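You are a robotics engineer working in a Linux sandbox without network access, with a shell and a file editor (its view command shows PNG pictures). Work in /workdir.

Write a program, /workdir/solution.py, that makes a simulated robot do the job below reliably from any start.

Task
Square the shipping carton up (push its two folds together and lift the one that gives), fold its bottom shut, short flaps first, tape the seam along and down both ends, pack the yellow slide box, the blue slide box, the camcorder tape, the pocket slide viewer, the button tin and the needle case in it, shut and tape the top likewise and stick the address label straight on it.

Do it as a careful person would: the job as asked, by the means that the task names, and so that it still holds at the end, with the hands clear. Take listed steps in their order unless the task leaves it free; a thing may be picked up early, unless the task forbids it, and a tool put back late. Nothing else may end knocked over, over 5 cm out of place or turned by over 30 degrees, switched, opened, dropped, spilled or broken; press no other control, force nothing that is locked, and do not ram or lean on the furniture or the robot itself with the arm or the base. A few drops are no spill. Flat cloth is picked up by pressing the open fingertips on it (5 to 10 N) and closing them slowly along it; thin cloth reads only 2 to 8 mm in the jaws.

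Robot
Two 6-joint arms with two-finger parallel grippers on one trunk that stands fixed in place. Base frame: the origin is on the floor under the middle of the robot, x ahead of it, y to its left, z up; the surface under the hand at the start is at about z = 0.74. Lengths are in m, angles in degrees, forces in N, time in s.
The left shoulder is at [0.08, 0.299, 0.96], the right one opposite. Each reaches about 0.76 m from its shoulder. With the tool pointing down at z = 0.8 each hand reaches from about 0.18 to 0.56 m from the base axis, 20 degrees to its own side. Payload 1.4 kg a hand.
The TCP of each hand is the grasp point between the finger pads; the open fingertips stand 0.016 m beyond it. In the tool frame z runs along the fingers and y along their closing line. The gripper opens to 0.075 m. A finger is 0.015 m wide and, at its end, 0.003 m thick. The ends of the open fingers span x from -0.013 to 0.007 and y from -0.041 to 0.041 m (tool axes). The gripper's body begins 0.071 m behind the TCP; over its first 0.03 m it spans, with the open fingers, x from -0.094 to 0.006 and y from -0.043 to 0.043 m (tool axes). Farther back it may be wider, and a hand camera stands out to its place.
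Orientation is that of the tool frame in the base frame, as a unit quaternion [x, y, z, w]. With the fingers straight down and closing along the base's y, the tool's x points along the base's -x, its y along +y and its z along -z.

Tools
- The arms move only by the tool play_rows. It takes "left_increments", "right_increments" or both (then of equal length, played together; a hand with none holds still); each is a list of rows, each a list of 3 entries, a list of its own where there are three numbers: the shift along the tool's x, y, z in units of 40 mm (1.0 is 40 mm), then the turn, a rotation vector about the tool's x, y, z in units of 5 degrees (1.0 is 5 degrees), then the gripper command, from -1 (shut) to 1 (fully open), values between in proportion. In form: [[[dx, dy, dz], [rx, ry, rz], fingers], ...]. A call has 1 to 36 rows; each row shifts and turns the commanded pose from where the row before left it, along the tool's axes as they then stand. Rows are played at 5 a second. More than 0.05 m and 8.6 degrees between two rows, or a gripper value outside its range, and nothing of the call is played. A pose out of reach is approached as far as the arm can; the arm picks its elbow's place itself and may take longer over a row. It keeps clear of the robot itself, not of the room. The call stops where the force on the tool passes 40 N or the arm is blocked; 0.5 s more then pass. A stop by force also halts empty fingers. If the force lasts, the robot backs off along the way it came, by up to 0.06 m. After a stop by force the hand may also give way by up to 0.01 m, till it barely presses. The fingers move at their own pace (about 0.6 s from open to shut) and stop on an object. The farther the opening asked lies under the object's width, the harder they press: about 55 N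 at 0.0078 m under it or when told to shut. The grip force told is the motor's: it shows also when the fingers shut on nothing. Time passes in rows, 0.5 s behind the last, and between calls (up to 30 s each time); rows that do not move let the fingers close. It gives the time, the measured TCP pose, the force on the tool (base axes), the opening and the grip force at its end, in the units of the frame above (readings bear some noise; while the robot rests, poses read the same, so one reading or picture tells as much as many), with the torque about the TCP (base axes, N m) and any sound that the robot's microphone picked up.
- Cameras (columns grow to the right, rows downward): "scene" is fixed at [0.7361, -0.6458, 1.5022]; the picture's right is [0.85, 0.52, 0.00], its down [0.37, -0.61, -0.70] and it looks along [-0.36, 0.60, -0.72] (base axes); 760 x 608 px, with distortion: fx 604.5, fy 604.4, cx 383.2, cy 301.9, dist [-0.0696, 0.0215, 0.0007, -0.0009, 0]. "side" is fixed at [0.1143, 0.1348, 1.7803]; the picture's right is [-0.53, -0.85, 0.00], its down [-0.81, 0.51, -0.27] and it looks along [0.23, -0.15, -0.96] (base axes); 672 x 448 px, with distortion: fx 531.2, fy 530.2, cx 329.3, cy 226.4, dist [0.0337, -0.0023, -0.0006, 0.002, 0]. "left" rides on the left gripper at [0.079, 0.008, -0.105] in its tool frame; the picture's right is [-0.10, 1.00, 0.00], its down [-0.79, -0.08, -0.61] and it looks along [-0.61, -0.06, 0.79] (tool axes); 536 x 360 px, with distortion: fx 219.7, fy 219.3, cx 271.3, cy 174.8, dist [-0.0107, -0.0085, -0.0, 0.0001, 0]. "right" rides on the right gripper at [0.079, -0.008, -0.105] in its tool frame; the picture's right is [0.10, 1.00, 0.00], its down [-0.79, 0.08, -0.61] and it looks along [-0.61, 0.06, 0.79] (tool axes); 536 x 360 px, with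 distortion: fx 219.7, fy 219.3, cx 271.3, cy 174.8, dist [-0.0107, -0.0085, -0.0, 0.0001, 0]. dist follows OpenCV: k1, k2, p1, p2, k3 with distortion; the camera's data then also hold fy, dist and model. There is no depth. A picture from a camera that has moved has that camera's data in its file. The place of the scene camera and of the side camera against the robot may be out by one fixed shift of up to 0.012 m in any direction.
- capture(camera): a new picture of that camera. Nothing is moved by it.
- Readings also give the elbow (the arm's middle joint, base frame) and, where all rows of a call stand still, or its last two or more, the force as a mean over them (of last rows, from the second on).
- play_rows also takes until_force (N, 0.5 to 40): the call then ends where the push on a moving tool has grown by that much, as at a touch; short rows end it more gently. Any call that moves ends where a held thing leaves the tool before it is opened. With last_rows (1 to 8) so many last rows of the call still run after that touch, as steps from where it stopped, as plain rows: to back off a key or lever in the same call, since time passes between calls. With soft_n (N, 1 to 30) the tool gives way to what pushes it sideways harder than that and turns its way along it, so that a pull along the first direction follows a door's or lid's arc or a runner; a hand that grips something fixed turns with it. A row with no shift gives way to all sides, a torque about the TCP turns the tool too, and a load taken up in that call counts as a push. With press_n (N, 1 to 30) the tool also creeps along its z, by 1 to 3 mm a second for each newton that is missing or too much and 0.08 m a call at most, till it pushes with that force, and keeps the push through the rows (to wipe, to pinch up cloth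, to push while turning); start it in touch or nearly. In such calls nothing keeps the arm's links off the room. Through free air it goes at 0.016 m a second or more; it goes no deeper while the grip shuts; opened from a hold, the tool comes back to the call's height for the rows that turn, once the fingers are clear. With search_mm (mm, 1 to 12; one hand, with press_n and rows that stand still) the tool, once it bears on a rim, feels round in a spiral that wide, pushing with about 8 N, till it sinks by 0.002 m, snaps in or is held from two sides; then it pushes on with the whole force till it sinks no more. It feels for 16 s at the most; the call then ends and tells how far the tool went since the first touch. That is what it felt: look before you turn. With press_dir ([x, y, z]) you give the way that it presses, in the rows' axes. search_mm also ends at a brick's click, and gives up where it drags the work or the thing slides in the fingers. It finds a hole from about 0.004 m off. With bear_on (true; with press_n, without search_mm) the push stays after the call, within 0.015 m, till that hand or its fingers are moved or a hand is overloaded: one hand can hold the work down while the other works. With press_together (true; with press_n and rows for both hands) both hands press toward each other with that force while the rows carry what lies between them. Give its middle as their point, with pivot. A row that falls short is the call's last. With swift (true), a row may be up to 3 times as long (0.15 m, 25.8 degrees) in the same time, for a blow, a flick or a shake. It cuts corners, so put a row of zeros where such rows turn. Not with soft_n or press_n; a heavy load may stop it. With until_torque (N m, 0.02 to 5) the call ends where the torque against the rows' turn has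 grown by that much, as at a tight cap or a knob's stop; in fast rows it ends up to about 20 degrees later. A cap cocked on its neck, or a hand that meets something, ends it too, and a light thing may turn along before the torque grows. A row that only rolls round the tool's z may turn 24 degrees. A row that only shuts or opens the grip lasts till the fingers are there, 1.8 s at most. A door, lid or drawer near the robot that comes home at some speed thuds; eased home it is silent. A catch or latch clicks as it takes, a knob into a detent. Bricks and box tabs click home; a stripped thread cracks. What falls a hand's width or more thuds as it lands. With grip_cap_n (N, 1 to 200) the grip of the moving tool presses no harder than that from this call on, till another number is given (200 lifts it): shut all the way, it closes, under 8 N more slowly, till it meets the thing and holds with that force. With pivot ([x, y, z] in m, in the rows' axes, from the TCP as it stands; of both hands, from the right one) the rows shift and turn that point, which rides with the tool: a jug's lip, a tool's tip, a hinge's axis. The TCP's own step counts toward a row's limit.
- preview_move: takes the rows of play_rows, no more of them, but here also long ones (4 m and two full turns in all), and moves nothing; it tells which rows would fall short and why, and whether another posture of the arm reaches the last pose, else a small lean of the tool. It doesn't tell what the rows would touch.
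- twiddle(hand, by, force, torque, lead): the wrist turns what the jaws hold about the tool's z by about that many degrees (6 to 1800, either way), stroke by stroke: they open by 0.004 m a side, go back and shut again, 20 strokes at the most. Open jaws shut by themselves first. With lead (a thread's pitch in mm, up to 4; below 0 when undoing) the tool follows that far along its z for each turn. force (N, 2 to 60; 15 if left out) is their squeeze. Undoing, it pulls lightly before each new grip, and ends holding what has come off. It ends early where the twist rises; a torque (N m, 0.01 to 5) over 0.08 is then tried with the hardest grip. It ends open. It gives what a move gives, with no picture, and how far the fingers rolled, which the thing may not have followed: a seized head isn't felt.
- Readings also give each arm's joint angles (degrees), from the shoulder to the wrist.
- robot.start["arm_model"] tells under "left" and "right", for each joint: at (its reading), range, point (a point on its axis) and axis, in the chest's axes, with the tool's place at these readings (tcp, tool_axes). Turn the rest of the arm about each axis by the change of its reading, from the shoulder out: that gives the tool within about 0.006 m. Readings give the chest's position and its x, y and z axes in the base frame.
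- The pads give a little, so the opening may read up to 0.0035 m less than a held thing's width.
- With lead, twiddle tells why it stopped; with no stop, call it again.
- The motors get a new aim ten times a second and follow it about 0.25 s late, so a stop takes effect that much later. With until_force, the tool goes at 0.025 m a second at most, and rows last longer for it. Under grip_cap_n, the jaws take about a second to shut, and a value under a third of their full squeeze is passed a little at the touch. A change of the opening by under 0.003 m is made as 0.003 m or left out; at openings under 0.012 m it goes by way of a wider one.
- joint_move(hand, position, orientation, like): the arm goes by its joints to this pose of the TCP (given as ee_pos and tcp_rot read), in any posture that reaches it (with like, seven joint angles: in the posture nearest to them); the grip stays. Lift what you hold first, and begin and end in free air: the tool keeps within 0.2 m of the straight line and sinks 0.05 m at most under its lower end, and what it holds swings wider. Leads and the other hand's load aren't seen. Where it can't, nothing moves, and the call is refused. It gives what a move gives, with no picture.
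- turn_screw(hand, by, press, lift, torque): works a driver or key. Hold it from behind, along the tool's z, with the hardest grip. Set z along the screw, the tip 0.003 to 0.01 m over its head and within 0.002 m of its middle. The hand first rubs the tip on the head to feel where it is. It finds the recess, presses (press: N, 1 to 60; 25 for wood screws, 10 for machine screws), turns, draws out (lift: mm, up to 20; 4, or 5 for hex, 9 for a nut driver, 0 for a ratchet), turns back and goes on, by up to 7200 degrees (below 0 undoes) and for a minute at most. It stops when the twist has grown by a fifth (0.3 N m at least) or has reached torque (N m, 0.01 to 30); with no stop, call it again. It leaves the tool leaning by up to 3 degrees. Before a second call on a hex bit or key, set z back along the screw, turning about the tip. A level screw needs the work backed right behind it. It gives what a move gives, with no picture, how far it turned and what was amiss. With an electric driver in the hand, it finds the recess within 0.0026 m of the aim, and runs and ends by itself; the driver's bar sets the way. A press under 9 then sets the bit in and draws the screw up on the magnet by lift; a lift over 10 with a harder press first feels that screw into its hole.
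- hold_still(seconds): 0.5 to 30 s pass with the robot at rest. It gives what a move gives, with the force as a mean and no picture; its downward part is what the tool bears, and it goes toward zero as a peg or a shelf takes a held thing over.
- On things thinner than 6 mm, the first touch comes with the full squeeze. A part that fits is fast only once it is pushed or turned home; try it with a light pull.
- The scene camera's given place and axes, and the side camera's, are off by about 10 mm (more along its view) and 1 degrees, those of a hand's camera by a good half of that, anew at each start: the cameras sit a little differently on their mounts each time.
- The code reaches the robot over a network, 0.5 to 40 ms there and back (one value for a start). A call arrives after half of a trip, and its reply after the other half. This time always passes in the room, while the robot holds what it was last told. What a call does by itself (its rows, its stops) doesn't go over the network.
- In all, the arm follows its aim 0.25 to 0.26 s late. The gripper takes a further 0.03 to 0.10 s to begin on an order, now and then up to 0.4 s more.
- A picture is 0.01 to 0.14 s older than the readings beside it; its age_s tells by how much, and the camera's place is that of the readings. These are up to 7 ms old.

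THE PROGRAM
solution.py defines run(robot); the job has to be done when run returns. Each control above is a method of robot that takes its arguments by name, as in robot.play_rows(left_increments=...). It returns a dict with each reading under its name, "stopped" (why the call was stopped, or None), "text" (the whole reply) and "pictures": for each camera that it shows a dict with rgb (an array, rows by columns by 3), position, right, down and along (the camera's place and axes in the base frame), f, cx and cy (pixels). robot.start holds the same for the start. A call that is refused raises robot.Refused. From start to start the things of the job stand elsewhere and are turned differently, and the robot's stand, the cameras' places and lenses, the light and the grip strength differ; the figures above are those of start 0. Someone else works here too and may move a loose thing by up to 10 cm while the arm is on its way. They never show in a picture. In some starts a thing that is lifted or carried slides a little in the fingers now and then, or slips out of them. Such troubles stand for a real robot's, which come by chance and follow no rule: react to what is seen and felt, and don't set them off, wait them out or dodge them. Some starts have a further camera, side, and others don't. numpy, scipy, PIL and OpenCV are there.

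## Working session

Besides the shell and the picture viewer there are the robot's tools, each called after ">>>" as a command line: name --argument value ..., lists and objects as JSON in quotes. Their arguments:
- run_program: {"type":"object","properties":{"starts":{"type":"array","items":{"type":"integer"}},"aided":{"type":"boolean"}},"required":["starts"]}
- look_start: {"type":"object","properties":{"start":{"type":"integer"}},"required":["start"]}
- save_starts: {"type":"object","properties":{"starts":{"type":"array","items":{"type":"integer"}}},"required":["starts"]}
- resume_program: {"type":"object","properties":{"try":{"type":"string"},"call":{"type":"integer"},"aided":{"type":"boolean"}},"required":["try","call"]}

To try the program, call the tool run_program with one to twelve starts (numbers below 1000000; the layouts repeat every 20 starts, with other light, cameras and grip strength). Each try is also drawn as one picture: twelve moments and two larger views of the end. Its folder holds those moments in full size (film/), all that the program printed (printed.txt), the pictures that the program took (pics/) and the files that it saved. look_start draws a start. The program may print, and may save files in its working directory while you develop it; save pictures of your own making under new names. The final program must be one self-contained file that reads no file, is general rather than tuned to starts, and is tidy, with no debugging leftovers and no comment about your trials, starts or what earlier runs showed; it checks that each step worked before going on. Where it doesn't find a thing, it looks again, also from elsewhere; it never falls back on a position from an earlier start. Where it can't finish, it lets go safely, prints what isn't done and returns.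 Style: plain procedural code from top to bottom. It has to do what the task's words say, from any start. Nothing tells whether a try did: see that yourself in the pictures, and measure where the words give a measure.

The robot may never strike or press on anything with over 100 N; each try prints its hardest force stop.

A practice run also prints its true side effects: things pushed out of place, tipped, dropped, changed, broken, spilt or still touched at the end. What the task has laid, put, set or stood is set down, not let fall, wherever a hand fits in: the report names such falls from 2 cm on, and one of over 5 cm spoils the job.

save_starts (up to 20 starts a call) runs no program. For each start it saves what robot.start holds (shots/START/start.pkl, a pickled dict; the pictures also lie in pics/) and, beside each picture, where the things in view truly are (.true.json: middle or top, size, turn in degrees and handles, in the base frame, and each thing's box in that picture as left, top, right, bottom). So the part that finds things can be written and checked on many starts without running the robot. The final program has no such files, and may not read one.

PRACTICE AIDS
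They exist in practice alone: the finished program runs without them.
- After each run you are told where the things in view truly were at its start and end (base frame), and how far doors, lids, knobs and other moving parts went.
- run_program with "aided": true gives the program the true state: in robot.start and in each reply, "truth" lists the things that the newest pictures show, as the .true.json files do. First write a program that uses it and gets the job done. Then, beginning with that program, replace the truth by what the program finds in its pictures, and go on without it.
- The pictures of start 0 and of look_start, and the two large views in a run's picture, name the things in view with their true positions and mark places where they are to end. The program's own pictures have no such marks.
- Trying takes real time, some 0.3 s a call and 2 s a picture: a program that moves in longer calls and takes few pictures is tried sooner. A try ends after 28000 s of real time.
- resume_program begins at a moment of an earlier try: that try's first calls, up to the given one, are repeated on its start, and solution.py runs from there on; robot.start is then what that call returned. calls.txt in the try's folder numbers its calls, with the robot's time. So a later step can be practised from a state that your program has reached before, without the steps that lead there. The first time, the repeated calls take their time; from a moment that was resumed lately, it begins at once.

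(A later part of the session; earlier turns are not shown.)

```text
Stopped: the left arm cannot reach a pose on its way (joints [ 11.  42.  -6.  59.  -7. 126.]). Not done: pack the goods, fold the top shut, tape the top, stick the label on, put the tape gun back.

start 2614: the program ran to its end; ended at 1140 s after 981 calls; force stops 0; side effects: none; picture: runs/074_start2614/film.png
truly, at the start (base frame, m): shipping carton middle [0.313, 0.042, 0.751], turned -90.0 degrees; yellow slide box middle [0.533, 0.29, 0.762], turned 116.0 degrees; shipping carton inside top [0.271, 0.042, 0.827], turned -90.0 degrees; blue slide box middle [0.485, 0.381, 0.764], turned 169.0 degrees; camcorder tape middle [0.336, 0.227, 0.758], turned 0.0 degrees; pocket slide viewer middle [0.231, 0.227, 0.766], turned -90.0 degrees; button tin middle [0.268, 0.307, 0.762], turned -75.0 degrees; needle case middle [0.345, 0.374, 0.759], turned 103.0 degrees; address label middle [0.421, -0.457, 0.824], turned -90.0 degrees; shipping carton front bottom flap middle [0.226, 0.042, 0.751], turned to 0.0 degrees (shut 90.0, open 0.0); shipping carton left bottom flap middle [0.23, 0.077, 0.757], turned to 0.0 degrees (shut 90.0, open 0.0); shipping carton left wall middle [0.312, 0.077, 0.757], turned to 2.0 degrees (shut 90.0, open 0.0); shipping carton back wall middle [0.314, -0.108, 0.76], turned to 178.0 degrees (shut 90.0, open 0.0); shipping carton back bottom flap middle [0.227, -0.108, 0.76], turned to 0.0 degrees (shut 90.0, open 0.0); packing board middle [0.343, -0.062, 0.744], turned -90.0 degrees; shipping carton front top flap middle [0.399, 0.043, 0.751], turned to 0.0 degrees (shut 90.0, open 0.0)
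truly, at the end (base frame, m): shipping carton middle [0.495, -0.044, 0.799], turned -53.0 degrees; shipping carton inside top [0.433, -0.09, 0.757], turned -53.0 degrees; blue slide box middle [0.403, -0.108, 0.769], turned 125.0 degrees; camcorder tape middle [0.447, -0.074, 0.793], turned -55.0 degrees; pocket slide viewer middle [0.509, -0.121, 0.773], turned -57.0 degrees; button tin middle [0.448, -0.162, 0.769], turned -45.0 degrees; needle case middle [0.404, -0.111, 0.794], turned 129.0 degrees; address label middle [0.432, -0.084, 0.849], turned 37.0 degrees; red tape gun middle [0.358, -0.315, 0.778], turned 4.0 degrees; shipping carton back top flap middle [0.402, -0.113, 0.847], turned to 90.1 degrees (shut 90.0, open 0.0); shipping carton back wall middle [0.372, -0.136, 0.799], turned to 90.1 degrees (shut 90.0, open 0.0); shipping carton right top flap middle [0.478, -0.149, 0.843], turned to 89.8 degrees (shut 90.0, open 0.0); shipping carton left top flap middle [0.389, -0.031, 0.843], turned to 89.8 degrees (shut 90.0, open 0.0); label feeder middle [0.447, -0.457, 0.786], turned -90.0 degrees; shipping carton right wall middle [0.5, -0.18, 0.799], turned to 89.9 degrees (shut 90.0, open 0.0); shipping carton front top flap middle [0.464, -0.067, 0.847], turned to 90.0 degrees (shut 90.0, open 0.0)
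truly, parts that move: shipping carton front bottom flap turns from 90 (shut) to 0 (open) degrees: 0 at the start, -4.4 to 90.3 on the way, 90 at the end; shipping carton left bottom flap turns from 90 (shut) to 0 (open) degrees: 0 at the start, 0 to 114.9 on the way, 89.7 at the end; shipping carton left wall turns from 90 (shut) to 0 (open) degrees: 2 at the start, 2 to 135 on the way, 89.9 at the end; shipping carton back wall turns from 90 (shut) to 0 (open) degrees: 178 at the start, 45 to 178 on the way, 90.1 at the end; shipping carton back bottom flap turns from 90 (shut) to 0 (open) degrees: 0 at the start, -12.5 to 90 on the way, 90 at the end; shipping carton front top flap turns from 90 (shut) to 0 (open) degrees: 0 at the start, -9.1 to 90 on the way, 90 at the end; shipping carton right bottom flap turns from 90 (shut) to 0 (open) degrees: -0 at the start, -0 to 106.4 on the way, 89.7 at the end; shipping carton right wall turns from 90 (shut) to 0 (open) degrees: 2 at the start, 2 to 135 on the way, 89.9 at the end

start 2716: the program ran to its end; ended at 697 s after 578 calls; force stops 0; side effects: none; picture: runs/074_start2716/film.png
truly, at the start (base frame, m): shipping carton middle [0.315, 0.114, 0.751], turned -90.0 degrees; yellow slide box middle [0.5, 0.227, 0.764], turned 98.0 degrees; shipping carton inside top [0.273, 0.114, 0.827], turned -90.0 degrees; blue slide box middle [0.513, 0.427, 0.764], turned 10.0 degrees; camcorder tape middle [0.369, 0.3, 0.758], turned 25.0 degrees; pocket slide viewer middle [0.236, 0.3, 0.766], turned -90.0 degrees; button tin middle [0.374, 0.457, 0.762], turned 146.0 degrees; needle case middle [0.278, 0.461, 0.759], turned -156.0 degrees; address label middle [0.416, -0.387, 0.824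], turned -90.0 degrees; shipping carton back bottom flap middle [0.227, -0.035, 0.76], turned to 0.0 degrees (shut 90.0, open 0.0); shipping carton back wall middle [0.314, -0.036, 0.76], turned to 178.0 degrees (shut 90.0, open 0.0); shipping carton front bottom flap middle [0.229, 0.115, 0.751], turned to 0.0 degrees (shut 90.0, open 0.0); packing board middle [0.344, 0.009, 0.744], turned -90.0 degrees; shipping carton left bottom flap middle [0.233, 0.15, 0.757], turned to 0.0 degrees (shut 90.0, open 0.0); shipping carton right bottom flap middle [0.231, -0.07, 0.753], turned to -0.0 degrees (shut 90.0, open 0.0); shipping carton left wall middle [0.315, 0.149, 0.757], turned to 2.0 degrees (shut 90.0, open 0.0)
truly, at the end (base frame, m): shipping carton middle [0.442, -0.194, 0.873], turned -26.0 degrees; yellow slide box middle [0.486, 0.32, 0.764], turned 100.0 degrees; shipping carton inside top [0.475, -0.124, 0.915], turned -26.0 degrees; blue slide box middle [0.513, 0.426, 0.764], turned 10.0 degrees; camcorder tape middle [0.36, 0.318, 0.758], turned 25.0 degrees; pocket slide viewer middle [0.236, 0.3, 0.766], turned -90.0 degrees; button tin middle [0.374, 0.457, 0.762], turned 146.0 degrees; needle case middle [0.278, 0.461, 0.759], turned -156.0 degrees; address label middle [0.416, -0.387, 0.824], turned -90.0 degrees; shipping carton front bottom flap middle [0.459, -0.159, 0.921], turned to 90.3 degrees (shut 90.0, open 0.0); shipping carton left bottom flap middle [0.411, -0.095, 0.917], turned to 90.0 degrees (shut 90.0, open 0.0); red tape gun middle [0.266, -0.374, 0.778], turned 67.0 degrees; shipping carton left wall middle [0.377, -0.077, 0.873], turned to 87.7 degrees (shut 90.0, open 0.0); shipping carton back bottom flap middle [0.497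, -0.092, 0.921], turned to 90.3 degrees (shut 90.0, open 0.0); shipping carton right bottom flap middle [0.545, -0.156, 0.917], turned to 90.0 degrees (shut 90.0, open 0.0); label feeder middle [0.442, -0.387, 0.786], turned -90.0 degrees
truly, parts that move: shipping carton back bottom flap turns from 90 (shut) to 0 (open) degrees: 0 at the start, -2.9 to 90.3 on the way, 90.3 at the end; shipping carton back wall turns from 90 (shut) to 0 (open) degrees: 178 at the start, 45 to 178 on the way, 92.3 at the end; shipping carton front bottom flap turns from 90 (shut) to 0 (open) degrees: 0 at the start, -4.8 to 90.3 on the way, 90.3 at the end; shipping carton left bottom flap turns from 90 (shut) to 0 (open) degrees: 0 at the start, 0 to 96.5 on the way, 90 at the end; shipping carton right bottom flap turns from 90 (shut) to 0 (open) degrees: -0 at the start, -0 to 105.7 on the way, 90 at the end; shipping carton left wall turns from 90 (shut) to 0 (open) degrees: 2 at the start, 2 to 135 on the way, 87.7 at the end; shipping carton left top flap turns from 90 (shut) to 0 (open) degrees: 0 at the start, 0 to 1.4 on the way, 1.2 at the end; shipping carton front top flap turns from 90 (shut) to 0 (open) degrees: 0 at the start, -2 to 1.4 on the way, 0.6 at the end
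Stopped: the right arm cannot reach a pose on its way (joints [ -9.  68. -76.  30.  73.  -5.]). Not done: tape the bottom, turn the carton over, pack the goods, fold the top shut, tape the top, stick the label on, put the tape gun back.

start 2817: the program ran to its end; ended at 666 s after 569 calls; force stops 0; side effects: none; picture: runs/074_start2817/film.png
truly, at the start (base frame, m): shipping carton middle [0.306, 0.115, 0.751], turned -89.0 degrees; yellow slide box middle [0.535, 0.292, 0.761], turned -143.0 degrees; shipping carton inside top [0.264, 0.115, 0.827], turned -89.0 degrees; blue slide box middle [0.487, 0.435, 0.764], turned -13.0 degrees; camcorder tape middle [0.346, 0.318, 0.758], turned 168.0 degrees; pocket slide viewer middle [0.243, 0.293, 0.766], turned -3.0 degrees; button tin middle [0.272, 0.405, 0.762], turned 160.0 degrees; needle case middle [0.308, 0.487, 0.754], turned 1.0 degrees; address label middle [0.417, -0.383, 0.824], turned -89.0 degrees; shipping carton back bottom flap middle [0.221, -0.036, 0.76], turned to 0.0 degrees (shut 90.0, open 0.0); shipping carton back wall middle [0.308, -0.035, 0.76], turned to 178.0 degrees (shut 90.0, open 0.0); shipping carton front bottom flap middle [0.219, 0.114, 0.751], turned to 0.0 degrees (shut 90.0, open 0.0); packing board middle [0.337, 0.011, 0.744], turned -89.0 degrees; shipping carton left bottom flap middle [0.223, 0.149, 0.757], turned to 0.0 degrees (shut 90.0, open 0.0); shipping carton left wall middle [0.305, 0.15, 0.757], turned to 2.0 degrees (shut 90.0, open 0.0); shipping carton right bottom flap middle [0.226, -0.071, 0.753], turned to -0.0 degrees (shut 90.0, open 0.0)
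truly, at the end (base frame, m): shipping carton middle [0.391, -0.03, 0.799], turned -59.0 degrees; yellow slide box middle [0.359, -0.053, 0.77], turned 122.0 degrees; shipping carton inside top [0.326, -0.07, 0.757], turned -59.0 degrees; blue slide box middle [0.529, 0.212, 0.762], turned -27.0 degrees; camcorder tape middle [0.346, 0.318, 0.758], turned 168.0 degrees; pocket slide viewer middle [0.396, -0.11, 0.773], turned -148.0 degrees; button tin middle [0.333, -0.146, 0.769], turned 132.0 degrees; needle case middle [0.308, 0.488, 0.754], turned 1.0 degrees; address label middle [0.417, -0.383, 0.824], turned -89.0 degrees; shipping carton front top flap middle [0.392, -0.03, 0.885], turned to -1.5 degrees (shut 90.0, open 0.0); shipping carton right top flap middle [0.384, -0.168, 0.881], turned to -1.5 degrees (shut 90.0, open 0.0); shipping carton back top flap middle [0.261, -0.112, 0.885], turned to 0.4 degrees (shut 90.0, open 0.0); shipping carton left top flap middle [0.269, 0.024, 0.881], turned to 1.1 degrees (shut 90.0, open 0.0); red tape gun middle [0.261, -0.39, 0.778], turned 66.0 degrees; shipping carton right wall middle [0.384, -0.167, 0.799], turned to 88.7 degrees (shut 90.0, open 0.0); shipping carton back wall middle [0.261, -0.112, 0.799], turned to 91.3 degrees (shut 90.0, open 0.0)
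truly, parts that move: shipping carton back bottom flap turns from 90 (shut) to 0 (open) degrees: 0 at the start, -11 to 90.3 on the way, 90.2 at the end; shipping carton back wall turns from 90 (shut) to 0 (open) degrees: 178 at the start, 45 to 178 on the way, 91.3 at the end; shipping carton front bottom flap turns from 90 (shut) to 0 (open) degrees: 0 at the start, -4.1 to 90.3 on the way, 90.2 at the end; shipping carton left bottom flap turns from 90 (shut) to 0 (open) degrees: 0 at the start, 0 to 103.9 on the way, 89.9 at the end; shipping carton left wall turns from 90 (shut) to 0 (open) degrees: 2 at the start, 2 to 135 on the way, 88.7 at the end; shipping carton right bottom flap turns from 90 (shut) to 0 (open) degrees: -0 at the start, -0 to 101 on the way, 89.9 at the end; shipping carton left top flap turns from 90 (shut) to 0 (open) degrees: 0 at the start, 0 to 1.2 on the way, 1.1 at the end; shipping carton front top flap turns from 90 (shut) to 0 (open) degrees: 0 at the start, -1.6 to 0.3 on the way, -1.5 at the end
Stopped: the left arm cannot reach a pose on its way (joints [-17.  49. -76.  96.  -5.  16.]). Not done: pack the goods, fold the top shut, tape the top, stick the label on, put the tape gun back.

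start 2918: the program ran to its end; ended at 636 s after 551 calls; force stops 0; side effects: none; picture: runs/074_start2918/film.png
truly, at the start (base frame, m): shipping carton middle [0.315, 0.006, 0.751], turned -90.0 degrees; yellow slide box middle [0.522, 0.188, 0.764], turned 88.0 degrees; shipping carton inside top [0.272, 0.006, 0.827], turned -90.0 degrees; blue slide box middle [0.515, 0.29, 0.764], turned 116.0 degrees; camcorder tape middle [0.375, 0.341, 0.758], turned -97.0 degrees; pocket slide viewer middle [0.234, 0.191, 0.766], turned -90.0 degrees; button tin middle [0.233, 0.279, 0.762], turned -90.0 degrees; needle case middle [0.275, 0.373, 0.757], turned 94.0 degrees; address label middle [0.422, -0.493, 0.824], turned -90.0 degrees; shipping carton front bottom flap middle [0.228, 0.006, 0.751], turned to 0.0 degrees (shut 90.0, open 0.0); shipping carton left bottom flap middle [0.232, 0.041, 0.757], turned to 0.0 degrees (shut 90.0, open 0.0); shipping carton back bottom flap middle [0.229, -0.144, 0.76], turned to 0.0 degrees (shut 90.0, open 0.0); shipping carton back wall middle [0.315, -0.144, 0.76], turned to 178.0 degrees (shut 90.0, open 0.0); shipping carton left wall middle [0.314, 0.041, 0.757], turned to 2.0 degrees (shut 90.0, open 0.0); packing board middle [0.345, -0.099, 0.744], turned -90.0 degrees; shipping carton right bottom flap middle [0.233, -0.179, 0.753], turned to -0.0 degrees (shut 90.0, open 0.0)
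truly, at the end (base frame, m): shipping carton middle [0.397, -0.029, 0.799], turned -59.0 degrees; yellow slide box middle [0.522, 0.188, 0.764], turned 88.0 degrees; shipping carton inside top [0.331, -0.068, 0.757], turned -59.0 degrees; blue slide box middle [0.515, 0.29, 0.764], turned 116.0 degrees; camcorder tape middle [0.375, 0.341, 0.758], turned -97.0 degrees; pocket slide viewer middle [0.397, -0.103, 0.773], turned -58.0 degrees; button tin middle [0.341, -0.146, 0.77], turned -47.0 degrees; needle case middle [0.275, 0.374, 0.757], turned 93.0 degrees; address label middle [0.422, -0.493, 0.824], turned -90.0 degrees; shipping carton right top flap middle [0.391, -0.167, 0.882], turned to -1.1 degrees (shut 90.0, open 0.0); shipping carton back top flap middle [0.269, -0.112, 0.886], turned to -0.0 degrees (shut 90.0, open 0.0); red tape gun middle [0.276, -0.376, 0.778], turned 65.0 degrees; shipping carton left top flap middle [0.277, 0.025, 0.882], turned to 1.1 degrees (shut 90.0, open 0.0); shipping carton right wall middle [0.39, -0.167, 0.799], turned to 87.5 degrees (shut 90.0, open 0.0); shipping carton back wall middle [0.269, -0.113, 0.8], turned to 92.5 degrees (shut 90.0, open 0.0); shipping carton front top flap middle [0.399, -0.028, 0.885], turned to -1.3 degrees (shut 90.0, open 0.0)
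truly, parts that move: shipping carton front bottom flap turns from 90 (shut) to 0 (open) degrees: 0 at the start, -4.9 to 90.3 on the way, 90.1 at the end; shipping carton left bottom flap turns from 90 (shut) to 0 (open) degrees: 0 at the start, 0 to 114.9 on the way, 89.8 at the end; shipping carton back bottom flap turns from 90 (shut) to 0 (open) degrees: 0 at the start, -4.3 to 89.7 on the way, 89.6 at the end; shipping carton back wall turns from 90 (shut) to 0 (open) degrees: 178 at the start, 45 to 178 on the way, 92.5 at the end; shipping carton left wall turns from 90 (shut) to 0 (open) degrees: 2 at the start, 2 to 135 on the way, 87.5 at the end; shipping carton right bottom flap turns from 90 (shut) to 0 (open) degrees: -0 at the start, -0 to 99.1 on the way, 89.8 at the end; shipping carton right wall turns from 90 (shut) to 0 (open) degrees: 2 at the start, 2 to 135 on the way, 87.5 at the end; shipping carton right top flap turns from 90 (shut) to 0 (open) degrees: -0 at the start, -1.1 to 4.1 on the way, -1.1 at the end
Stopped: the left arm cannot reach a pose on its way (joints [  -9.   46.  -14.   64.    6. -128.]). Not done: pack the goods, fold the top shut, tape the top, stick the label on, put the tape gun back.

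start 1819: the program ran to its end; ended at 1153 s after 979 calls; force stops 0; side effects: none; picture: runs/074_start1819/film.png
truly, at the start (base frame, m): shipping carton middle [0.31, 0.005, 0.751], turned -90.0 degrees; yellow slide box middle [0.498, 0.308, 0.764], turned 119.0 degrees; shipping carton inside top [0.268, 0.005, 0.827], turned -90.0 degrees; blue slide box middle [0.541, 0.184, 0.76], turned -91.0 degrees; camcorder tape middle [0.339, 0.153, 0.758], turned -177.0 degrees; pocket slide viewer middle [0.248, 0.182, 0.766], turned -76.0 degrees; button tin middle [0.268, 0.359, 0.762], turned -117.0 degrees; needle case middle [0.352, 0.326, 0.759], turned 105.0 degrees; address label middle [0.415, -0.495, 0.824], turned -90.0 degrees; shipping carton front bottom flap middle [0.224, 0.005, 0.751], turned to 0.0 degrees (shut 90.0, open 0.0); shipping carton left bottom flap middle [0.228, 0.04, 0.757], turned to 0.0 degrees (shut 90.0, open 0.0); shipping carton left wall middle [0.31, 0.04, 0.757], turned to 2.0 degrees (shut 90.0, open 0.0); shipping carton back bottom flap middle [0.224, -0.145, 0.76], turned to 0.0 degrees (shut 90.0, open 0.0); shipping carton back wall middle [0.31, -0.145, 0.76], turned to 178.0 degrees (shut 90.0, open 0.0); packing board middle [0.34, -0.1, 0.744], turned -90.0 degrees; shipping carton front top flap middle [0.396, 0.005, 0.751], turned to 0.0 degrees (shut 90.0, open 0.0)
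truly, at the end (base frame, m): shipping carton middle [0.501, -0.078, 0.799], turned -58.0 degrees; yellow slide box middle [0.469, -0.098, 0.771], turned 122.0 degrees; shipping carton inside top [0.436, -0.119, 0.757], turned -58.0 degrees; blue slide box middle [0.407, -0.134, 0.769], turned 120.0 degrees; camcorder tape middle [0.455, -0.107, 0.795], turned 121.0 degrees; pocket slide viewer middle [0.508, -0.153, 0.773], turned -60.0 degrees; address label middle [0.443, -0.118, 0.849], turned 31.0 degrees; shipping carton back top flap middle [0.403, -0.139, 0.847], turned to 90.3 degrees (shut 90.0, open 0.0); red tape gun middle [0.349, -0.351, 0.778], turned 4.0 degrees; shipping carton back wall middle [0.37, -0.159, 0.799], turned to 90.0 degrees (shut 90.0, open 0.0); shipping carton right top flap middle [0.475, -0.181, 0.843], turned to 90.0 degrees (shut 90.0, open 0.0); shipping carton left top flap middle [0.397, -0.056, 0.843], turned to 90.0 degrees (shut 90.0, open 0.0); shipping carton front top flap middle [0.469, -0.098, 0.847], turned to 90.2 degrees (shut 90.0, open 0.0); shipping carton right wall middle [0.495, -0.214, 0.799], turned to 90.0 degrees (shut 90.0, open 0.0); label feeder middle [0.441, -0.495, 0.786], turned -90.0 degrees; shipping carton back bottom flap middle [0.403, -0.139, 0.751], turned to 90.0 degrees (shut 90.0, open 0.0)
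truly, parts that move: shipping carton front bottom flap turns from 90 (shut) to 0 (open) degrees: 0 at the start, -5.1 to 90.3 on the way, 90 at the end; shipping carton left bottom flap turns from 90 (shut) to 0 (open) degrees: 0 at the start, 0 to 107.5 on the way, 89.7 at the end; shipping carton left wall turns from 90 (shut) to 0 (open) degrees: 2 at the start, 2 to 135 on the way, 90 at the end; shipping carton back bottom flap turns from 90 (shut) to 0 (open) degrees: 0 at the start, -12.1 to 90.3 on the way, 90 at the end; shipping carton back wall turns from 90 (shut) to 0 (open) degrees: 178 at the start, 45 to 178 on the way, 90 at the end; shipping carton front top flap turns from 90 (shut) to 0 (open) degrees: 0 at the start, -10.6 to 90.3 on the way, 90.2 at the end; shipping carton right wall turns from 90 (shut) to 0 (open) degrees: 2 at the start, 2 to 135 on the way, 90 at the end; shipping carton right bottom flap turns from 90 (shut) to 0 (open) degrees: -0 at the start, -0 to 108.9 on the way, 89.7 at the end

start 3002: the program ran to its end; ended at 1062 s after 922 calls; force stops 0; side effects: keep label is still touched; picture: runs/074_start3002/film.png
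truly, at the start (base frame, m): shipping carton middle [0.31, 0.105, 0.751], turned -90.0 degrees; yellow slide box middle [0.478, 0.163, 0.764], turned -1.0 degrees; shipping carton inside top [0.268, 0.105, 0.827], turned -90.0 degrees; blue slide box middle [0.504, 0.316, 0.764], turned -44.0 degrees; camcorder tape middle [0.379, 0.292, 0.758], turned -166.0 degrees; pocket slide viewer middle [0.23, 0.29, 0.766], turned -90.0 degrees; button tin middle [0.23, 0.378, 0.762], turned -90.0 degrees; needle case middle [0.336, 0.426, 0.759], turned -154.0 degrees; address label middle [0.415, -0.395, 0.824], turned -90.0 degrees; shipping carton back wall middle [0.31, -0.045, 0.76], turned to 178.0 degrees (shut 90.0, open 0.0); shipping carton back bottom flap middle [0.224, -0.045, 0.76], turned to 0.0 degrees (shut 90.0, open 0.0); packing board middle [0.34, 0.0, 0.744], turned -90.0 degrees; shipping carton front bottom flap middle [0.224, 0.105, 0.751], turned to 0.0 degrees (shut 90.0, open 0.0); shipping carton right wall middle [0.31, -0.08, 0.753], turned to 2.0 degrees (shut 90.0, open 0.0); shipping carton right bottom flap middle [0.228, -0.08, 0.753], turned to -0.0 degrees (shut 90.0, open 0.0); shipping carton left wall middle [0.31, 0.14, 0.757], turned to 2.0 degrees (shut 90.0, open 0.0)
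truly, at the end (base frame, m): shipping carton middle [0.447, 0.018, 0.799], turned -59.0 degrees; yellow slide box middle [0.423, 0.001, 0.769], turned -58.0 degrees; shipping carton inside top [0.381, -0.022, 0.757], turned -59.0 degrees; blue slide box middle [0.35, -0.042, 0.769], turned -60.0 degrees; camcorder tape middle [0.391, -0.009, 0.792], turned 119.0 degrees; pocket slide viewer middle [0.453, -0.059, 0.773], turned -58.0 degrees; button tin middle [0.387, -0.1, 0.769], turned 104.0 degrees; needle case middle [0.352, -0.042, 0.794], turned 123.0 degrees; address label middle [0.269, -0.313, 1.013], turned 4.0 degrees; red tape gun middle [0.274, -0.389, 0.778], turned 66.0 degrees; label feeder middle [0.441, -0.395, 0.786], turned -90.0 degrees; shipping carton right top flap middle [0.42, -0.088, 0.843], turned to 89.9 degrees (shut 90.0, open 0.0); shipping carton back top flap middle [0.351, -0.046, 0.847], turned to 90.2 degrees (shut 90.0, open 0.0); shipping carton left top flap middle [0.346, 0.04, 0.843], turned to 89.9 degrees (shut 90.0, open 0.0); shipping carton left wall middle [0.325, 0.072, 0.799], turned to 88.2 degrees (shut 90.0, open 0.0); shipping carton back wall middle [0.318, -0.065, 0.799], turned to 91.8 degrees (shut 90.0, open 0.0)
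truly, parts that move: shipping carton back wall turns from 90 (shut) to 0 (open) degrees: 178 at the start, 45 to 178 on the way, 91.8 at the end; shipping carton back bottom flap turns from 90 (shut) to 0 (open) degrees: 0 at the start, -11.2 to 90 on the way, 90 at the end; shipping carton front bottom flap turns from 90 (shut) to 0 (open) degrees: 0 at the start, -4.2 to 90.3 on the way, 90 at the end; shipping carton right wall turns from 90 (shut) to 0 (open) degrees: 2 at the start, 2 to 135 on the way, 88.2 at the end; shipping carton right bottom flap turns from 90 (shut) to 0 (open) degrees: -0 at the start, -0 to 111.3 on the way, 89.7 at the end; shipping carton left wall turns from 90 (shut) to 0 (open) degrees: 2 at the start, 2 to 135 on the way, 88.2 at the end; shipping carton left bottom flap turns from 90 (shut) to 0 (open) degrees: 0 at the start, 0 to 111.2 on the way, 89.7 at the end; shipping carton left top flap turns from 90 (shut) to 0 (open) degrees: 0 at the start, 0 to 116.2 on the way, 89.9 at the end
Stopped: the right arm cannot reach a pose on its way (joints [ 10.  52. -34.  98. -22. -80.]). Not done: stick the label on, put the tape gun back.
```

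```bash
cd /workdir && ls && wc -l src/*.py && cat src/kin.py src/arm.py
```

```text
exp
pics
runs
shots
solution.py
src
start0
tools
v
   20 src/aid.py
  356 src/arm.py
   92 src/dbg.py
  323 src/find.py
  730 src/job.py
  109 src/kin.py
   99 src/model.py
  101 src/run.py
  189 src/see.py
 2019 total
import re
from contextlib import suppress

import numpy as np
import cv2
from scipy.ndimage import maximum_filter
from scipy.spatial.transform import Rotation as Rot
from scipy.optimize import least_squares

HANDS = ('left', 'right')
SIDE = {'left': 1.0, 'right': -1.0}
X, Y, Z = np.eye(3)
DOWN = np.diag([-1.0, 1.0, -1.0])
LIMITS = np.array([[-148, 148], [-88, 118], [-70, 85], [-88, 88], [-88, 88], [-118, 118]], float)
LINKS = np.array([[0.02, 0, 0], [0, 0, 0.264], [0.245, 0, 0.06], [0.074, 0, 0], [0.1663, 0, 0], [0, 0, -0.044]])
SHOULDERS = {hand: np.array([0.06, 0.3 * SIDE[hand], 0.96]) for hand in HANDS}
AXES = (Z, Y, Y, Y, Z, X)
TOOL_AT_ZERO = np.array([[0, 0, 1.0], [0, 1, 0], [-1, 0, 0]])
# The robot's base, in a frame that is made level with the bench once that has been seen.
BASE = np.eye(4)


def vec(*a):
    return np.array(a, float)


def unit(v):
    return np.asarray(v, float) / np.linalg.norm(v)


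def turn(axis, degrees):
    """Rotation by the axis' length times the degrees, of which there may be many."""
    if np.ndim(degrees) == 0:
        return cv2.Rodrigues(np.asarray(axis, float) * np.radians(degrees))[0]
    return Rot.from_rotvec(np.outer(degrees, axis), degrees=True).as_matrix().reshape(*np.shape(degrees), 3, 3)


def rotvec(R):
    return np.degrees(Rot.from_matrix(R).as_rotvec())


def frame(p, R=np.eye(3)):
    T = np.zeros(np.broadcast_shapes(np.shape(p)[:-1], R.shape[:-2]) + (4, 4))
    T[..., :3, :3], T[..., :3, 3], T[..., 3, 3] = R, p, 1
    return T


def inverse(T):
    return frame(-T[:3, :3].T @ T[:3, 3], T[:3, :3].T)


def apply(T, points):
    return np.asarray(points, float) @ T[:3, :3].T + T[:3, 3]


def joints_of(reply, hand):
    q, s = reply[hand + '_joint angles'], -SIDE[hand]
    return vec(s * q[0], q[1], q[3] - 90, q[4], -s * (q[5] - 90), s * q[6])


def chain(hand, q):
    """Tool frame, joint points and joint axes for the joint angles q."""
    R = BASE[:3, :3] @ turn(Z, 0 * q[..., 0])
    p = BASE[:3, 3] + R @ SHOULDERS[hand]
    points, axes = [], []
    for k, (axis, link) in enumerate(zip(AXES, LINKS)):
        points.append(p)
        axes.append(R @ axis)
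        R = R @ turn(axis, q[..., k])
        p = p + R @ link
    return frame(p, R @ TOOL_AT_ZERO), np.stack(points, -2), np.stack(axes, -2)


def forward(hand, q):
    return chain(hand, q)[0]


def angle_of(y, x):
    return np.degrees(np.arctan2(y, x))


def joints_for(hand, T):
    """Joint angles, elbow up, that put the tool at T."""
    T = inverse(BASE) @ T
    w = T[..., :3, :] @ vec(-0.044, 0, -0.1663, 1) - SHOULDERS[hand]
    a1 = angle_of(w[..., 1], w[..., 0])
    z = (turn(Z, -a1) @ T[..., :3, :3])[..., 2]
    pitch = (angle_of(-z[..., 2], z[..., 0]) + 90) % 360 - 90
    a5 = np.degrees(np.arcsin(np.clip(z[..., 1], -1, 1)))
    r = np.hypot(w[..., 0], w[..., 1]) - 0.02 - 0.074 * np.cos(np.radians(pitch))
    h = w[..., 2] + 0.074 * np.sin(np.radians(pitch))
    upper, fore = 0.264, np.hypot(0.245, 0.06)
    fold = (r * r + h * h - upper ** 2 - fore ** 2) / (2 * upper * fore)
    bend = np.arccos(np.clip(fold, -1, 1))
    a2 = angle_of(r, h) - angle_of(fore * np.sin(bend), upper + fore * np.cos(bend))
    a3 = np.degrees(bend) - angle_of(0.245, 0.06)
    rest = np.swapaxes(turn(Z, a1) @ turn(Y, pitch) @ turn(Z, a5), -1, -2) @ T[..., :3, :3]
    return np.stack([a1, a2, a3, pitch - a2 - a3, a5, angle_of(rest[..., 2, 1], rest[..., 1, 1])], -1)


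def margin(hand, T):
    """Degrees that the nearest joint has left at the pose T."""
    q = joints_for(hand, T)
    return np.minimum(q - LIMITS[:, 0], LIMITS[:, 1] - q).min(-1)


def aim(yaw=0.0, lean=0.0, roll=0.0):
    """Tool axes: fingers leant from straight down toward the heading yaw, then rolled."""
    return turn(Z, yaw) @ turn(Y, -lean) @ DOWN @ turn(Z, roll)


# ---------------------------------------------------------------- moving the arms

MASSES = (0.12, 1.3, 0.85, 0.46, 0.37, 0.7)
FLEX = vec(0.05, 0.068, 0.02, 0.21, 0.18, 0.2)
PLAY = vec(0, 0.2, 0.17, 0.13, 0.12, 0)
DRAG = vec(0.57, 0.065, 0.04, 0.03, 0.14, 0.11)
FRICTION = vec(0.25, 0.6, 0.7, 0.55, 0.4, 0.4)
STIFFNESS = vec(80, 80, 80, 10, 10, 10)
OPEN, SHUT = 1.0, -1.0
S = {}


class Failed(Exception):
    pass


class Slipped(Failed):
    pass


def require(fact, trouble):
    if not fact:
        raise Failed(trouble)


def reading(reply, hand):
    return BASE @ frame(reply[hand + '_ee_pos'], Rot.from_quat(reply[hand + '_tcp_rot']).as_matrix())


def begin(robot):
    S.update(robot=robot, reply=robot.start, mount={}, things={}, solids={}, carried={}, adrift=set())
    S['command'] = {h: reading(robot.start, h) for h in HANDS}
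    S['goal'] = {h: reading(robot.start, h) for h in HANDS}
    S['grip'] = {h: OPEN for h in HANDS}
    S['push'] = {h: np.zeros(3) for h in HANDS}
    S['contact'] = {h: vec(0, 0, 0.016) for h in HANDS}
    S['load'] = {h: (np.zeros(3), np.zeros(3)) for h in HANDS}
    for key in ('offset', 'lead', 'way'):
        S[key] = {h: np.zeros(6) for h in HANDS}


def droop(hand, q):
    """How far the links give under their own weight, unseen by the motors."""
    T, P, A = chain(hand, q)
    middles = np.array([P[1], (P[1] + P[2]) / 2, (P[2] + P[3]) / 2, P[3] * 0.25 + P[4] * 0.75,
                        P[4] + 0.035 * T[:3, 2], P[4] + 0.08 * T[:3, 2]])
    arms = np.array([np.array(MASSES[j:]) @ (middles[j:] - P[j]) for j in range(6)])
    torque = (np.cross(arms, -9.81 * Z) * A).sum(1)
    return FLEX * torque + PLAY * np.tanh(torque / 0.1)


def link_angles(hand):
    """The joint angles behind the gears, but for the encoders' offsets."""
    q = (joints_of(S['reply'], hand) + joints_for(hand, reading(S['reply'], hand))) / 2
    if abs(q - joints_of(S['reply'], hand)).max() > 0.3:
        q = joints_of(S['reply'], hand)
    behind = q - joints_for(hand, S['command'][hand])
    trail = np.clip(behind, -1.5 * FRICTION, 1.5 * FRICTION)
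    return q + droop(hand, q) + DRAG * trail + FLEX * STIFFNESS * np.radians(behind - trail)


def pose(hand):
    return forward(hand, link_angles(hand) + S['offset'][hand])


def width(hand):
    return S['reply'][hand + '_width']


def opening(metres):
    return float(np.clip(metres / 0.0375 - 1, -1, 1))


def between(A, B, share):
    return frame(A[:3, 3] + share * (B[:3, 3] - A[:3, 3]), A[:3, :3] @ turn(rotvec(A[:3, :3].T @ B[:3, :3]), share))


def distance(A, B):
    return np.linalg.norm(A[:3, 3] - B[:3, 3]), np.linalg.norm(rotvec(A[:3, :3].T @ B[:3, :3]))


def play(steps, **options):
    """Send steps of commanded poses and grips as rows, and carry on past those that fall short."""
    hands = list(steps[0])
    for _ in range(12 + len(steps) // 30):
        rows, last = [], {h: (S['command'][h], None) for h in hands}
        for step in steps:
            far, angle = np.max([distance(last[h][0], step[h][0]) for h in hands], 0)
            parts = int(max(far / 0.049, angle / 8.5)) + 1
            rows += [{h: (between(last[h][0], step[h][0], (k + 1) / parts), step[h][1]) for h in hands} for k in range(parts)]
            last = step
        increments = {h + '_increments': [] for h in hands}
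        for h in hands:
            for A, (B, grip) in zip([S['command'][h]] + [row[h][0] for row in rows], [row[h] for row in rows[:36]]):
                by = inverse(A) @ B
                increments[h + '_increments'].append([(by[:3, 3] / 0.04).tolist(), (rotvec(by[:3, :3]) / 5).tolist(), grip])
        S['reply'] = S['robot'].play_rows(**increments, **options)
        short = re.search(r'(left|right) hand out of reach\D*(\d+).*?short by ([\d.]+) m', S['reply']['text'])
        played, stopped = int(short[2]) if short else 36, S['reply']['stopped']
        steps = rows[played:]
        for h in hands:
            S['command'][h], S['grip'][h] = rows[:played][-1][h]
        if stopped:
            after_stop(hands)
            return stopped
        if short:
            hand, by = short[1], float(short[3])
            S['command'][hand] = shifted(S['command'][hand], by * unit((reading(S['reply'], hand) - S['command'][hand])[:3, 3]))
            S['adrift'].add(hand)
            require(by < 0.06, f'the {hand} arm is at the end of its reach')
        if not steps:
            return None
    raise Failed('an arm keeps falling short of its way')


def anchor(hand):
    """Note that the robot has made the measured pose its commanded one."""
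    S['command'][hand], S['lead'][hand], S['way'][hand] = reading(S['reply'], hand), np.zeros(6), np.zeros(6)
    S['goal'][hand], S['push'][hand] = pose(hand), np.zeros(3)
    S['adrift'].discard(hand)


def after_stop(hands):
    """A stop takes the push off both hands; give it back to one that was holding the work."""
    holding = {h: S['command'][h] for h in HANDS if h not in hands and S['push'][h].any()}
    for hand in set(HANDS) - set(holding):
        anchor(hand)
    for hand, pressed in holding.items():
        S['command'][hand] = eased = reading(S['reply'], hand)
        play([{hand: (between(eased, pressed, share), S['grip'][hand])} for share in np.linspace(0.1, 1, 10)])


def regain(hand):
    """After a row that fell short, the commanded pose is only roughly known until a joint move sets it."""
    now = S['reply']
    try:
        S['reply'] = S['robot'].joint_move(hand=hand, position=now[hand + '_ee_pos'], orientation=now[hand + '_tcp_rot'],
                                           like=now[hand + '_joint angles'])
    except S['robot'].Refused:
        return
    anchor(hand)


def give(hand, q, force, at):
    """The degrees by which the joints' aims must lead for the hand to push with the force at a point of the tool."""
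    T, P, A = chain(hand, q)
    return (np.cross(apply(T, at) - P, force) * A).sum(1) * (np.degrees(1 / STIFFNESS) + FLEX)


def move(paths, speed=0.2, spin=36.0, grip=None, push=None, wait=0, least=1, **options):
    """Take the hands together through their lists of true poses."""
    paths = {h: [p] if isinstance(p, np.ndarray) and p.ndim == 2 else list(p) for h, p in paths.items()}
    legs = max(len(p) for p in paths.values())
    paths = {h: [S['goal'][h]] + p + p[-1:] * (legs - len(p)) for h, p in paths.items()}
    steps, last = [], {h: joints_for(h, S['goal'][h]) for h in paths}
    push = {h: np.asarray((push or {}).get(h, np.zeros(3)), float) for h in paths}
    for leg in range(legs):
        far, angle = np.max([distance(p[leg], p[leg + 1]) for p in paths.values()], 0)
        count = int(max(least, np.ceil(5 * far / speed - 0.05), np.ceil(5 * angle / spin - 0.05)))
        for i in range(count):
            steps.append({})
            for h, p in paths.items():
                q = joints_for(h, between(p[leg], p[leg + 1], (i + 1) / count))
                if np.any(q < LIMITS[:, 0] - 8) or np.any(q > LIMITS[:, 1] + 8) or q[2] < -76:
                    raise Failed(f'the {h} arm cannot reach a pose on its way (joints {q.round()})')
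                S['way'][h] = np.clip(S['way'][h] + (q - last[h]) / 0.4, -1, 1)
                force = S['push'][h] + (push[h] - S['push'][h]) * (leg + (i + 1) / count) / legs
                motor = (q - S['offset'][h] - droop(h, q) + S['lead'][h] + FRICTION * S['way'][h]
                         + give(h, q, force, S['contact'][h]) + give(h, q, *S['load'][h]))
                last[h], motor = q, np.clip(motor, LIMITS[:, 0] + 0.5, LIMITS[:, 1] - 0.5)
                steps[-1][h] = forward(h, motor), (grip or {}).get(h, S['grip'][h])
    for h, p in paths.items():
        S['goal'][h], S['push'][h] = p[-1], push[h]
    stopped = play(steps + steps[-1:] * wait, **options)
    if stopped and 'left the tool' in stopped and not S['carried']:
        return move({h: p[-1] for h, p in paths.items()}, speed, spin, grip, push, wait, least, **options)
    for h in list(S['carried']):
        if stopped:
            fingers(h, SHUT)
        if width(h) < 0.012:
            unload(h)
            print('    SLIPPED', h)  #D
            raise Slipped(f'something slipped out of the {h} hand')
    return stopped


def unload(hand):
    S['carried'].pop(hand, None)
    S['load'][hand] = np.zeros(3), np.zeros(3)


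def settle(hands, within=0.0015, tries=5):
    """Take out what the soft joints fall short of the goal."""
    for _ in range(tries):
        short = {h: S['goal'][h][:3, 3] - pose(h)[:3, 3] for h in hands}
        off = [h for h in hands if np.any(abs(short[h]) > within)]
        if not off:
            return
        for h in off:
            beyond = shifted(S['goal'][h], np.clip(short[h], -0.008, 0.008))
            S['lead'][h] = S['lead'][h] + joints_for(h, beyond) - joints_for(h, S['goal'][h])
        move({h: S['goal'][h] for h in off})


def force_for(hand, lead):
    """The force at the hand's point of contact that comes of the joints' aims leading by these degrees."""
    T, P, A = chain(hand, joints_for(hand, pose(hand)))
    unit_leads = np.cross(A, apply(T, S['contact'][hand]) - P) * (np.degrees(1 / STIFFNESS) + FLEX)[:, None]
    return np.linalg.lstsq(unit_leads / FRICTION[:, None], lead / FRICTION, rcond=None)[0]


def pushing(hand):
    """The force with which the hand pushes, by how far its joints trail their aims."""
    q = joints_for(hand, reading(S['reply'], hand))
    return force_for(hand, joints_for(hand, S['command'][hand]) - q - give(hand, q, *S['load'][hand]))


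def track(paths, most=16.0, **options):
    """Take the hands pose by pose against a resistance, each time making up for what they fell short."""
    paths = {h: [p] if isinstance(p, np.ndarray) and p.ndim == 2 else list(p) for h, p in paths.items()}
    for k in range(max(len(p) for p in paths.values())):
        stopped = move({h: p[min(k, len(p) - 1)] for h, p in paths.items()}, **options)
        if stopped:
            return stopped
        for h in paths:
            pressed = S['push'][h] / (np.linalg.norm(S['push'][h]) + 1e-9)
            beyond = apply(pose(h), S['contact'][h]) - apply(S['goal'][h], S['contact'][h])
            wanted = shifted(S['goal'][h], pressed * max(pressed @ beyond, -0.012))
            lead = S['lead'][h] + 0.9 * (joints_for(h, wanted) - joints_for(h, pose(h)))
            S['lead'][h] = lead * min(1, most / (np.linalg.norm(force_for(h, lead)) + 1e-9))
    return None


def go(hand, path, grip=None, exact=False, **options):
    stopped = move({hand: path}, grip=None if grip is None else {hand: grip}, **options)
    if exact and not stopped:
        settle([hand])
    return stopped


def fingers(hand, grip, **options):
    return play([{hand: (S['command'][hand], grip)}] * 2, **options)


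def relax(hand):
    S['lead'][hand] = np.zeros(6)


def shifted(T, *by):
    return frame(T[:3, 3] + np.ravel(by), T[:3, :3])


def tip(point, R, at=(0, 0, 0.016)):
    """The pose that has the fingertips, or another spot of the tool, at the point."""
    return frame(np.asarray(point) - R @ at, R)


def swing(goals, grip=None, **options):
    """Go through free air by the joints' shortest way."""
    paths = {}
    for h, T in goals.items():
        a, b = joints_for(h, S['goal'][h]), joints_for(h, T)
        paths[h] = a, b
    count = int(max(abs(b - a).max() for a, b in paths.values()) / 14) + 1
    return move({h: [forward(h, q) for q in np.linspace(a, b, count + 1)[1:]] for h, (a, b) in paths.items()},
                grip=grip, **options)


# ---------------------------------------------------------------- keeping clear

PARK = {h: frame([0.27, 0.30 * SIDE[h], 1.07], aim(0, 25)) for h in HANDS}
STAND = [(frame([0, 0, 0.77]), (0.165, 0.42, 0.075)), (frame([0, 0, 1.1]), (0.035, 0.035, 0.4)),
         (frame([0.5, 0, 0.649]), (0.5, 1, 0.1))]


def balls(hand, q, gap):
    """Middles and radii of balls that stand for the arm, its hand with the jaws so far apart, and its load."""
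    T, P, A = chain(hand, q)
    tool = [(x, s * (gap / 2 + y), z, r) for x, y, z, r in (
        (0, 0, 0.011, 0.005), (-0.004, 0.002, -0.004, 0.008), (-0.008, 0.004, -0.022, 0.012),
        (-0.006, 0.012, -0.052, 0.015), (-0.03, 0.008, -0.045, 0.014), (-0.056, 0.012, -0.06, 0.015)) for s in (-1, 1)]
    tool += [(x, y, -0.086, 0.019) for x in (-0.01, -0.044, -0.078) for y in (-0.03, 0, 0.03)]
    tool += [(0.079, 0.008 * SIDE[hand], -0.11, 0.021), (0.045, 0, -0.12, 0.01), (0.015, 0, -0.13, 0.01),
             (-0.044, 0, -0.125, 0.033), *S['carried'].get(hand, ())]
    tool = np.array(tool)
    elbow, wrist, middle, up = P[..., 2, :], P[..., 3, :], P[..., 4, :], A[..., 4, :]
    arm = np.stack([*np.linspace(elbow, wrist, 7), *np.linspace(P[..., 1, :], elbow, 6)[1:-1], middle, middle + 0.06 * up,
                    (wrist + middle) / 2 + 0.035 * up], -2)
    tips = tool[:, :3] @ np.swapaxes(T[..., :3, :3], -1, -2) + T[..., None, :3, 3]
    return np.concatenate([tips, arm], -2), np.r_[tool[:, 3], np.full(14, 0.038)]


def apart(first, second):
    (a, ra), (b, rb) = first, second
    squares = (a * a).sum(-1)[..., None] + (b * b).sum(-1)[..., None, :] - 2 * a @ np.swapaxes(b, -1, -2)
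    return (np.sqrt(abs(squares)) - ra[:, None] - rb).min((-1, -2))


def room(spheres, solids, skip=0):
    """How far the balls, but for the first few, are from the boxes (frame, half sizes)."""
    least = np.ones(spheres[0].shape[:-2])
    for T, half in solids:
        out = abs((spheres[0] - T[:3, 3]) @ T[:3, :3]) - half
        gaps = np.linalg.norm(np.maximum(out, 0), axis=-1) + np.minimum(out.max(-1), 0) - spheres[1]
        least = np.minimum(least, gaps[..., skip:].min(-1))
    return least


def route(hand, goal, gap):
    """Poses that lead to the goal by the joints, as high and far round as it takes to keep clear."""
    mate = HANDS[hand == 'left']
    other = balls(mate, joints_for(mate, S['goal'][mate]), width(mate))
    a, b = joints_for(hand, S['goal'][hand]), joints_for(hand, goal)

    def raised(q, by):
        return np.clip(q + by * vec(0, -0.7, -0.3, 0.6, 0, 0), LIMITS[:, 0] + 4, LIMITS[:, 1] - 4)

    def cost(p, q):
        far = abs((q - p) * vec(1, 1, 1, 0.6, 0.5, 0.3)).max()
        swept = balls(hand, np.linspace(p, q, int(far / 2) + 2), gap)
        free = np.minimum(apart(swept, other), room(swept, STAND + list(S['solids'].values())))
        return far * (1 + np.mean((np.maximum(0.03 - free, 0) / 0.01) ** 3)) + 2

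    nodes = [a, b] + [raised(q, by) for q in (a, b, (a + b) / 2) for by in (8, 20, 36)] + [joints_for(hand, PARK[hand])]
    routes, done = {0: (0.0, [0])}, set()
    while 1 not in done:
        i = min(routes.keys() - done, key=routes.get)
        done.add(i)
        for j in set(range(len(nodes))) - done if i != 1 else ():
            routes[j] = min(routes.get(j, (np.inf, [])), (routes[i][0] + cost(nodes[i], nodes[j]), routes[i][1] + [j]))
    stops = [nodes[i] for i in routes[1][1]]
    return [forward(hand, k) for p, q in zip(stops, stops[1:]) for k in np.linspace(p, q, int(abs(q - p).max() / 14) + 2)[1:]]


def travel(hand, goal, grip=None):
    """Go through free air; where something is met on the way, rise and go on from there."""
    if hand in S['adrift']:
        regain(hand)
    relax(hand)
    for _ in range(3):
        gap = max(width(hand), 0 if grip is None else (grip + 1) * 0.0375)
        if not go(hand, route(hand, goal, gap), grip, speed=0.22, spin=40):
            return
        go(hand, shifted(S['goal'][hand], 0, 0, 0.025), speed=0.08)
    raise Failed(f'something is in the way of the {hand} arm')


def merit(hand, paths, solids, gap=0.0):
    """What each of many paths (path, step, 4, 4) is worth by the reach and the room that it leaves."""
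    swept = balls(hand, joints_for(hand, paths), gap)
    free = np.minimum(room(swept, solids), room(swept, STAND, 6))
    post = (np.linalg.norm((swept[0] - SHOULDERS[hand])[..., :2], axis=-1) - swept[1])[..., :-14].min(-1) - 0.065
    shares = margin(hand, paths) / 12, (free + 0.004) / 0.012, np.minimum(room(swept, STAND[:2]), post) / 0.012 - 0.8
    return -sum(3 * np.maximum(1 - share.min(1), 0) ** 2 for share in shares)
```

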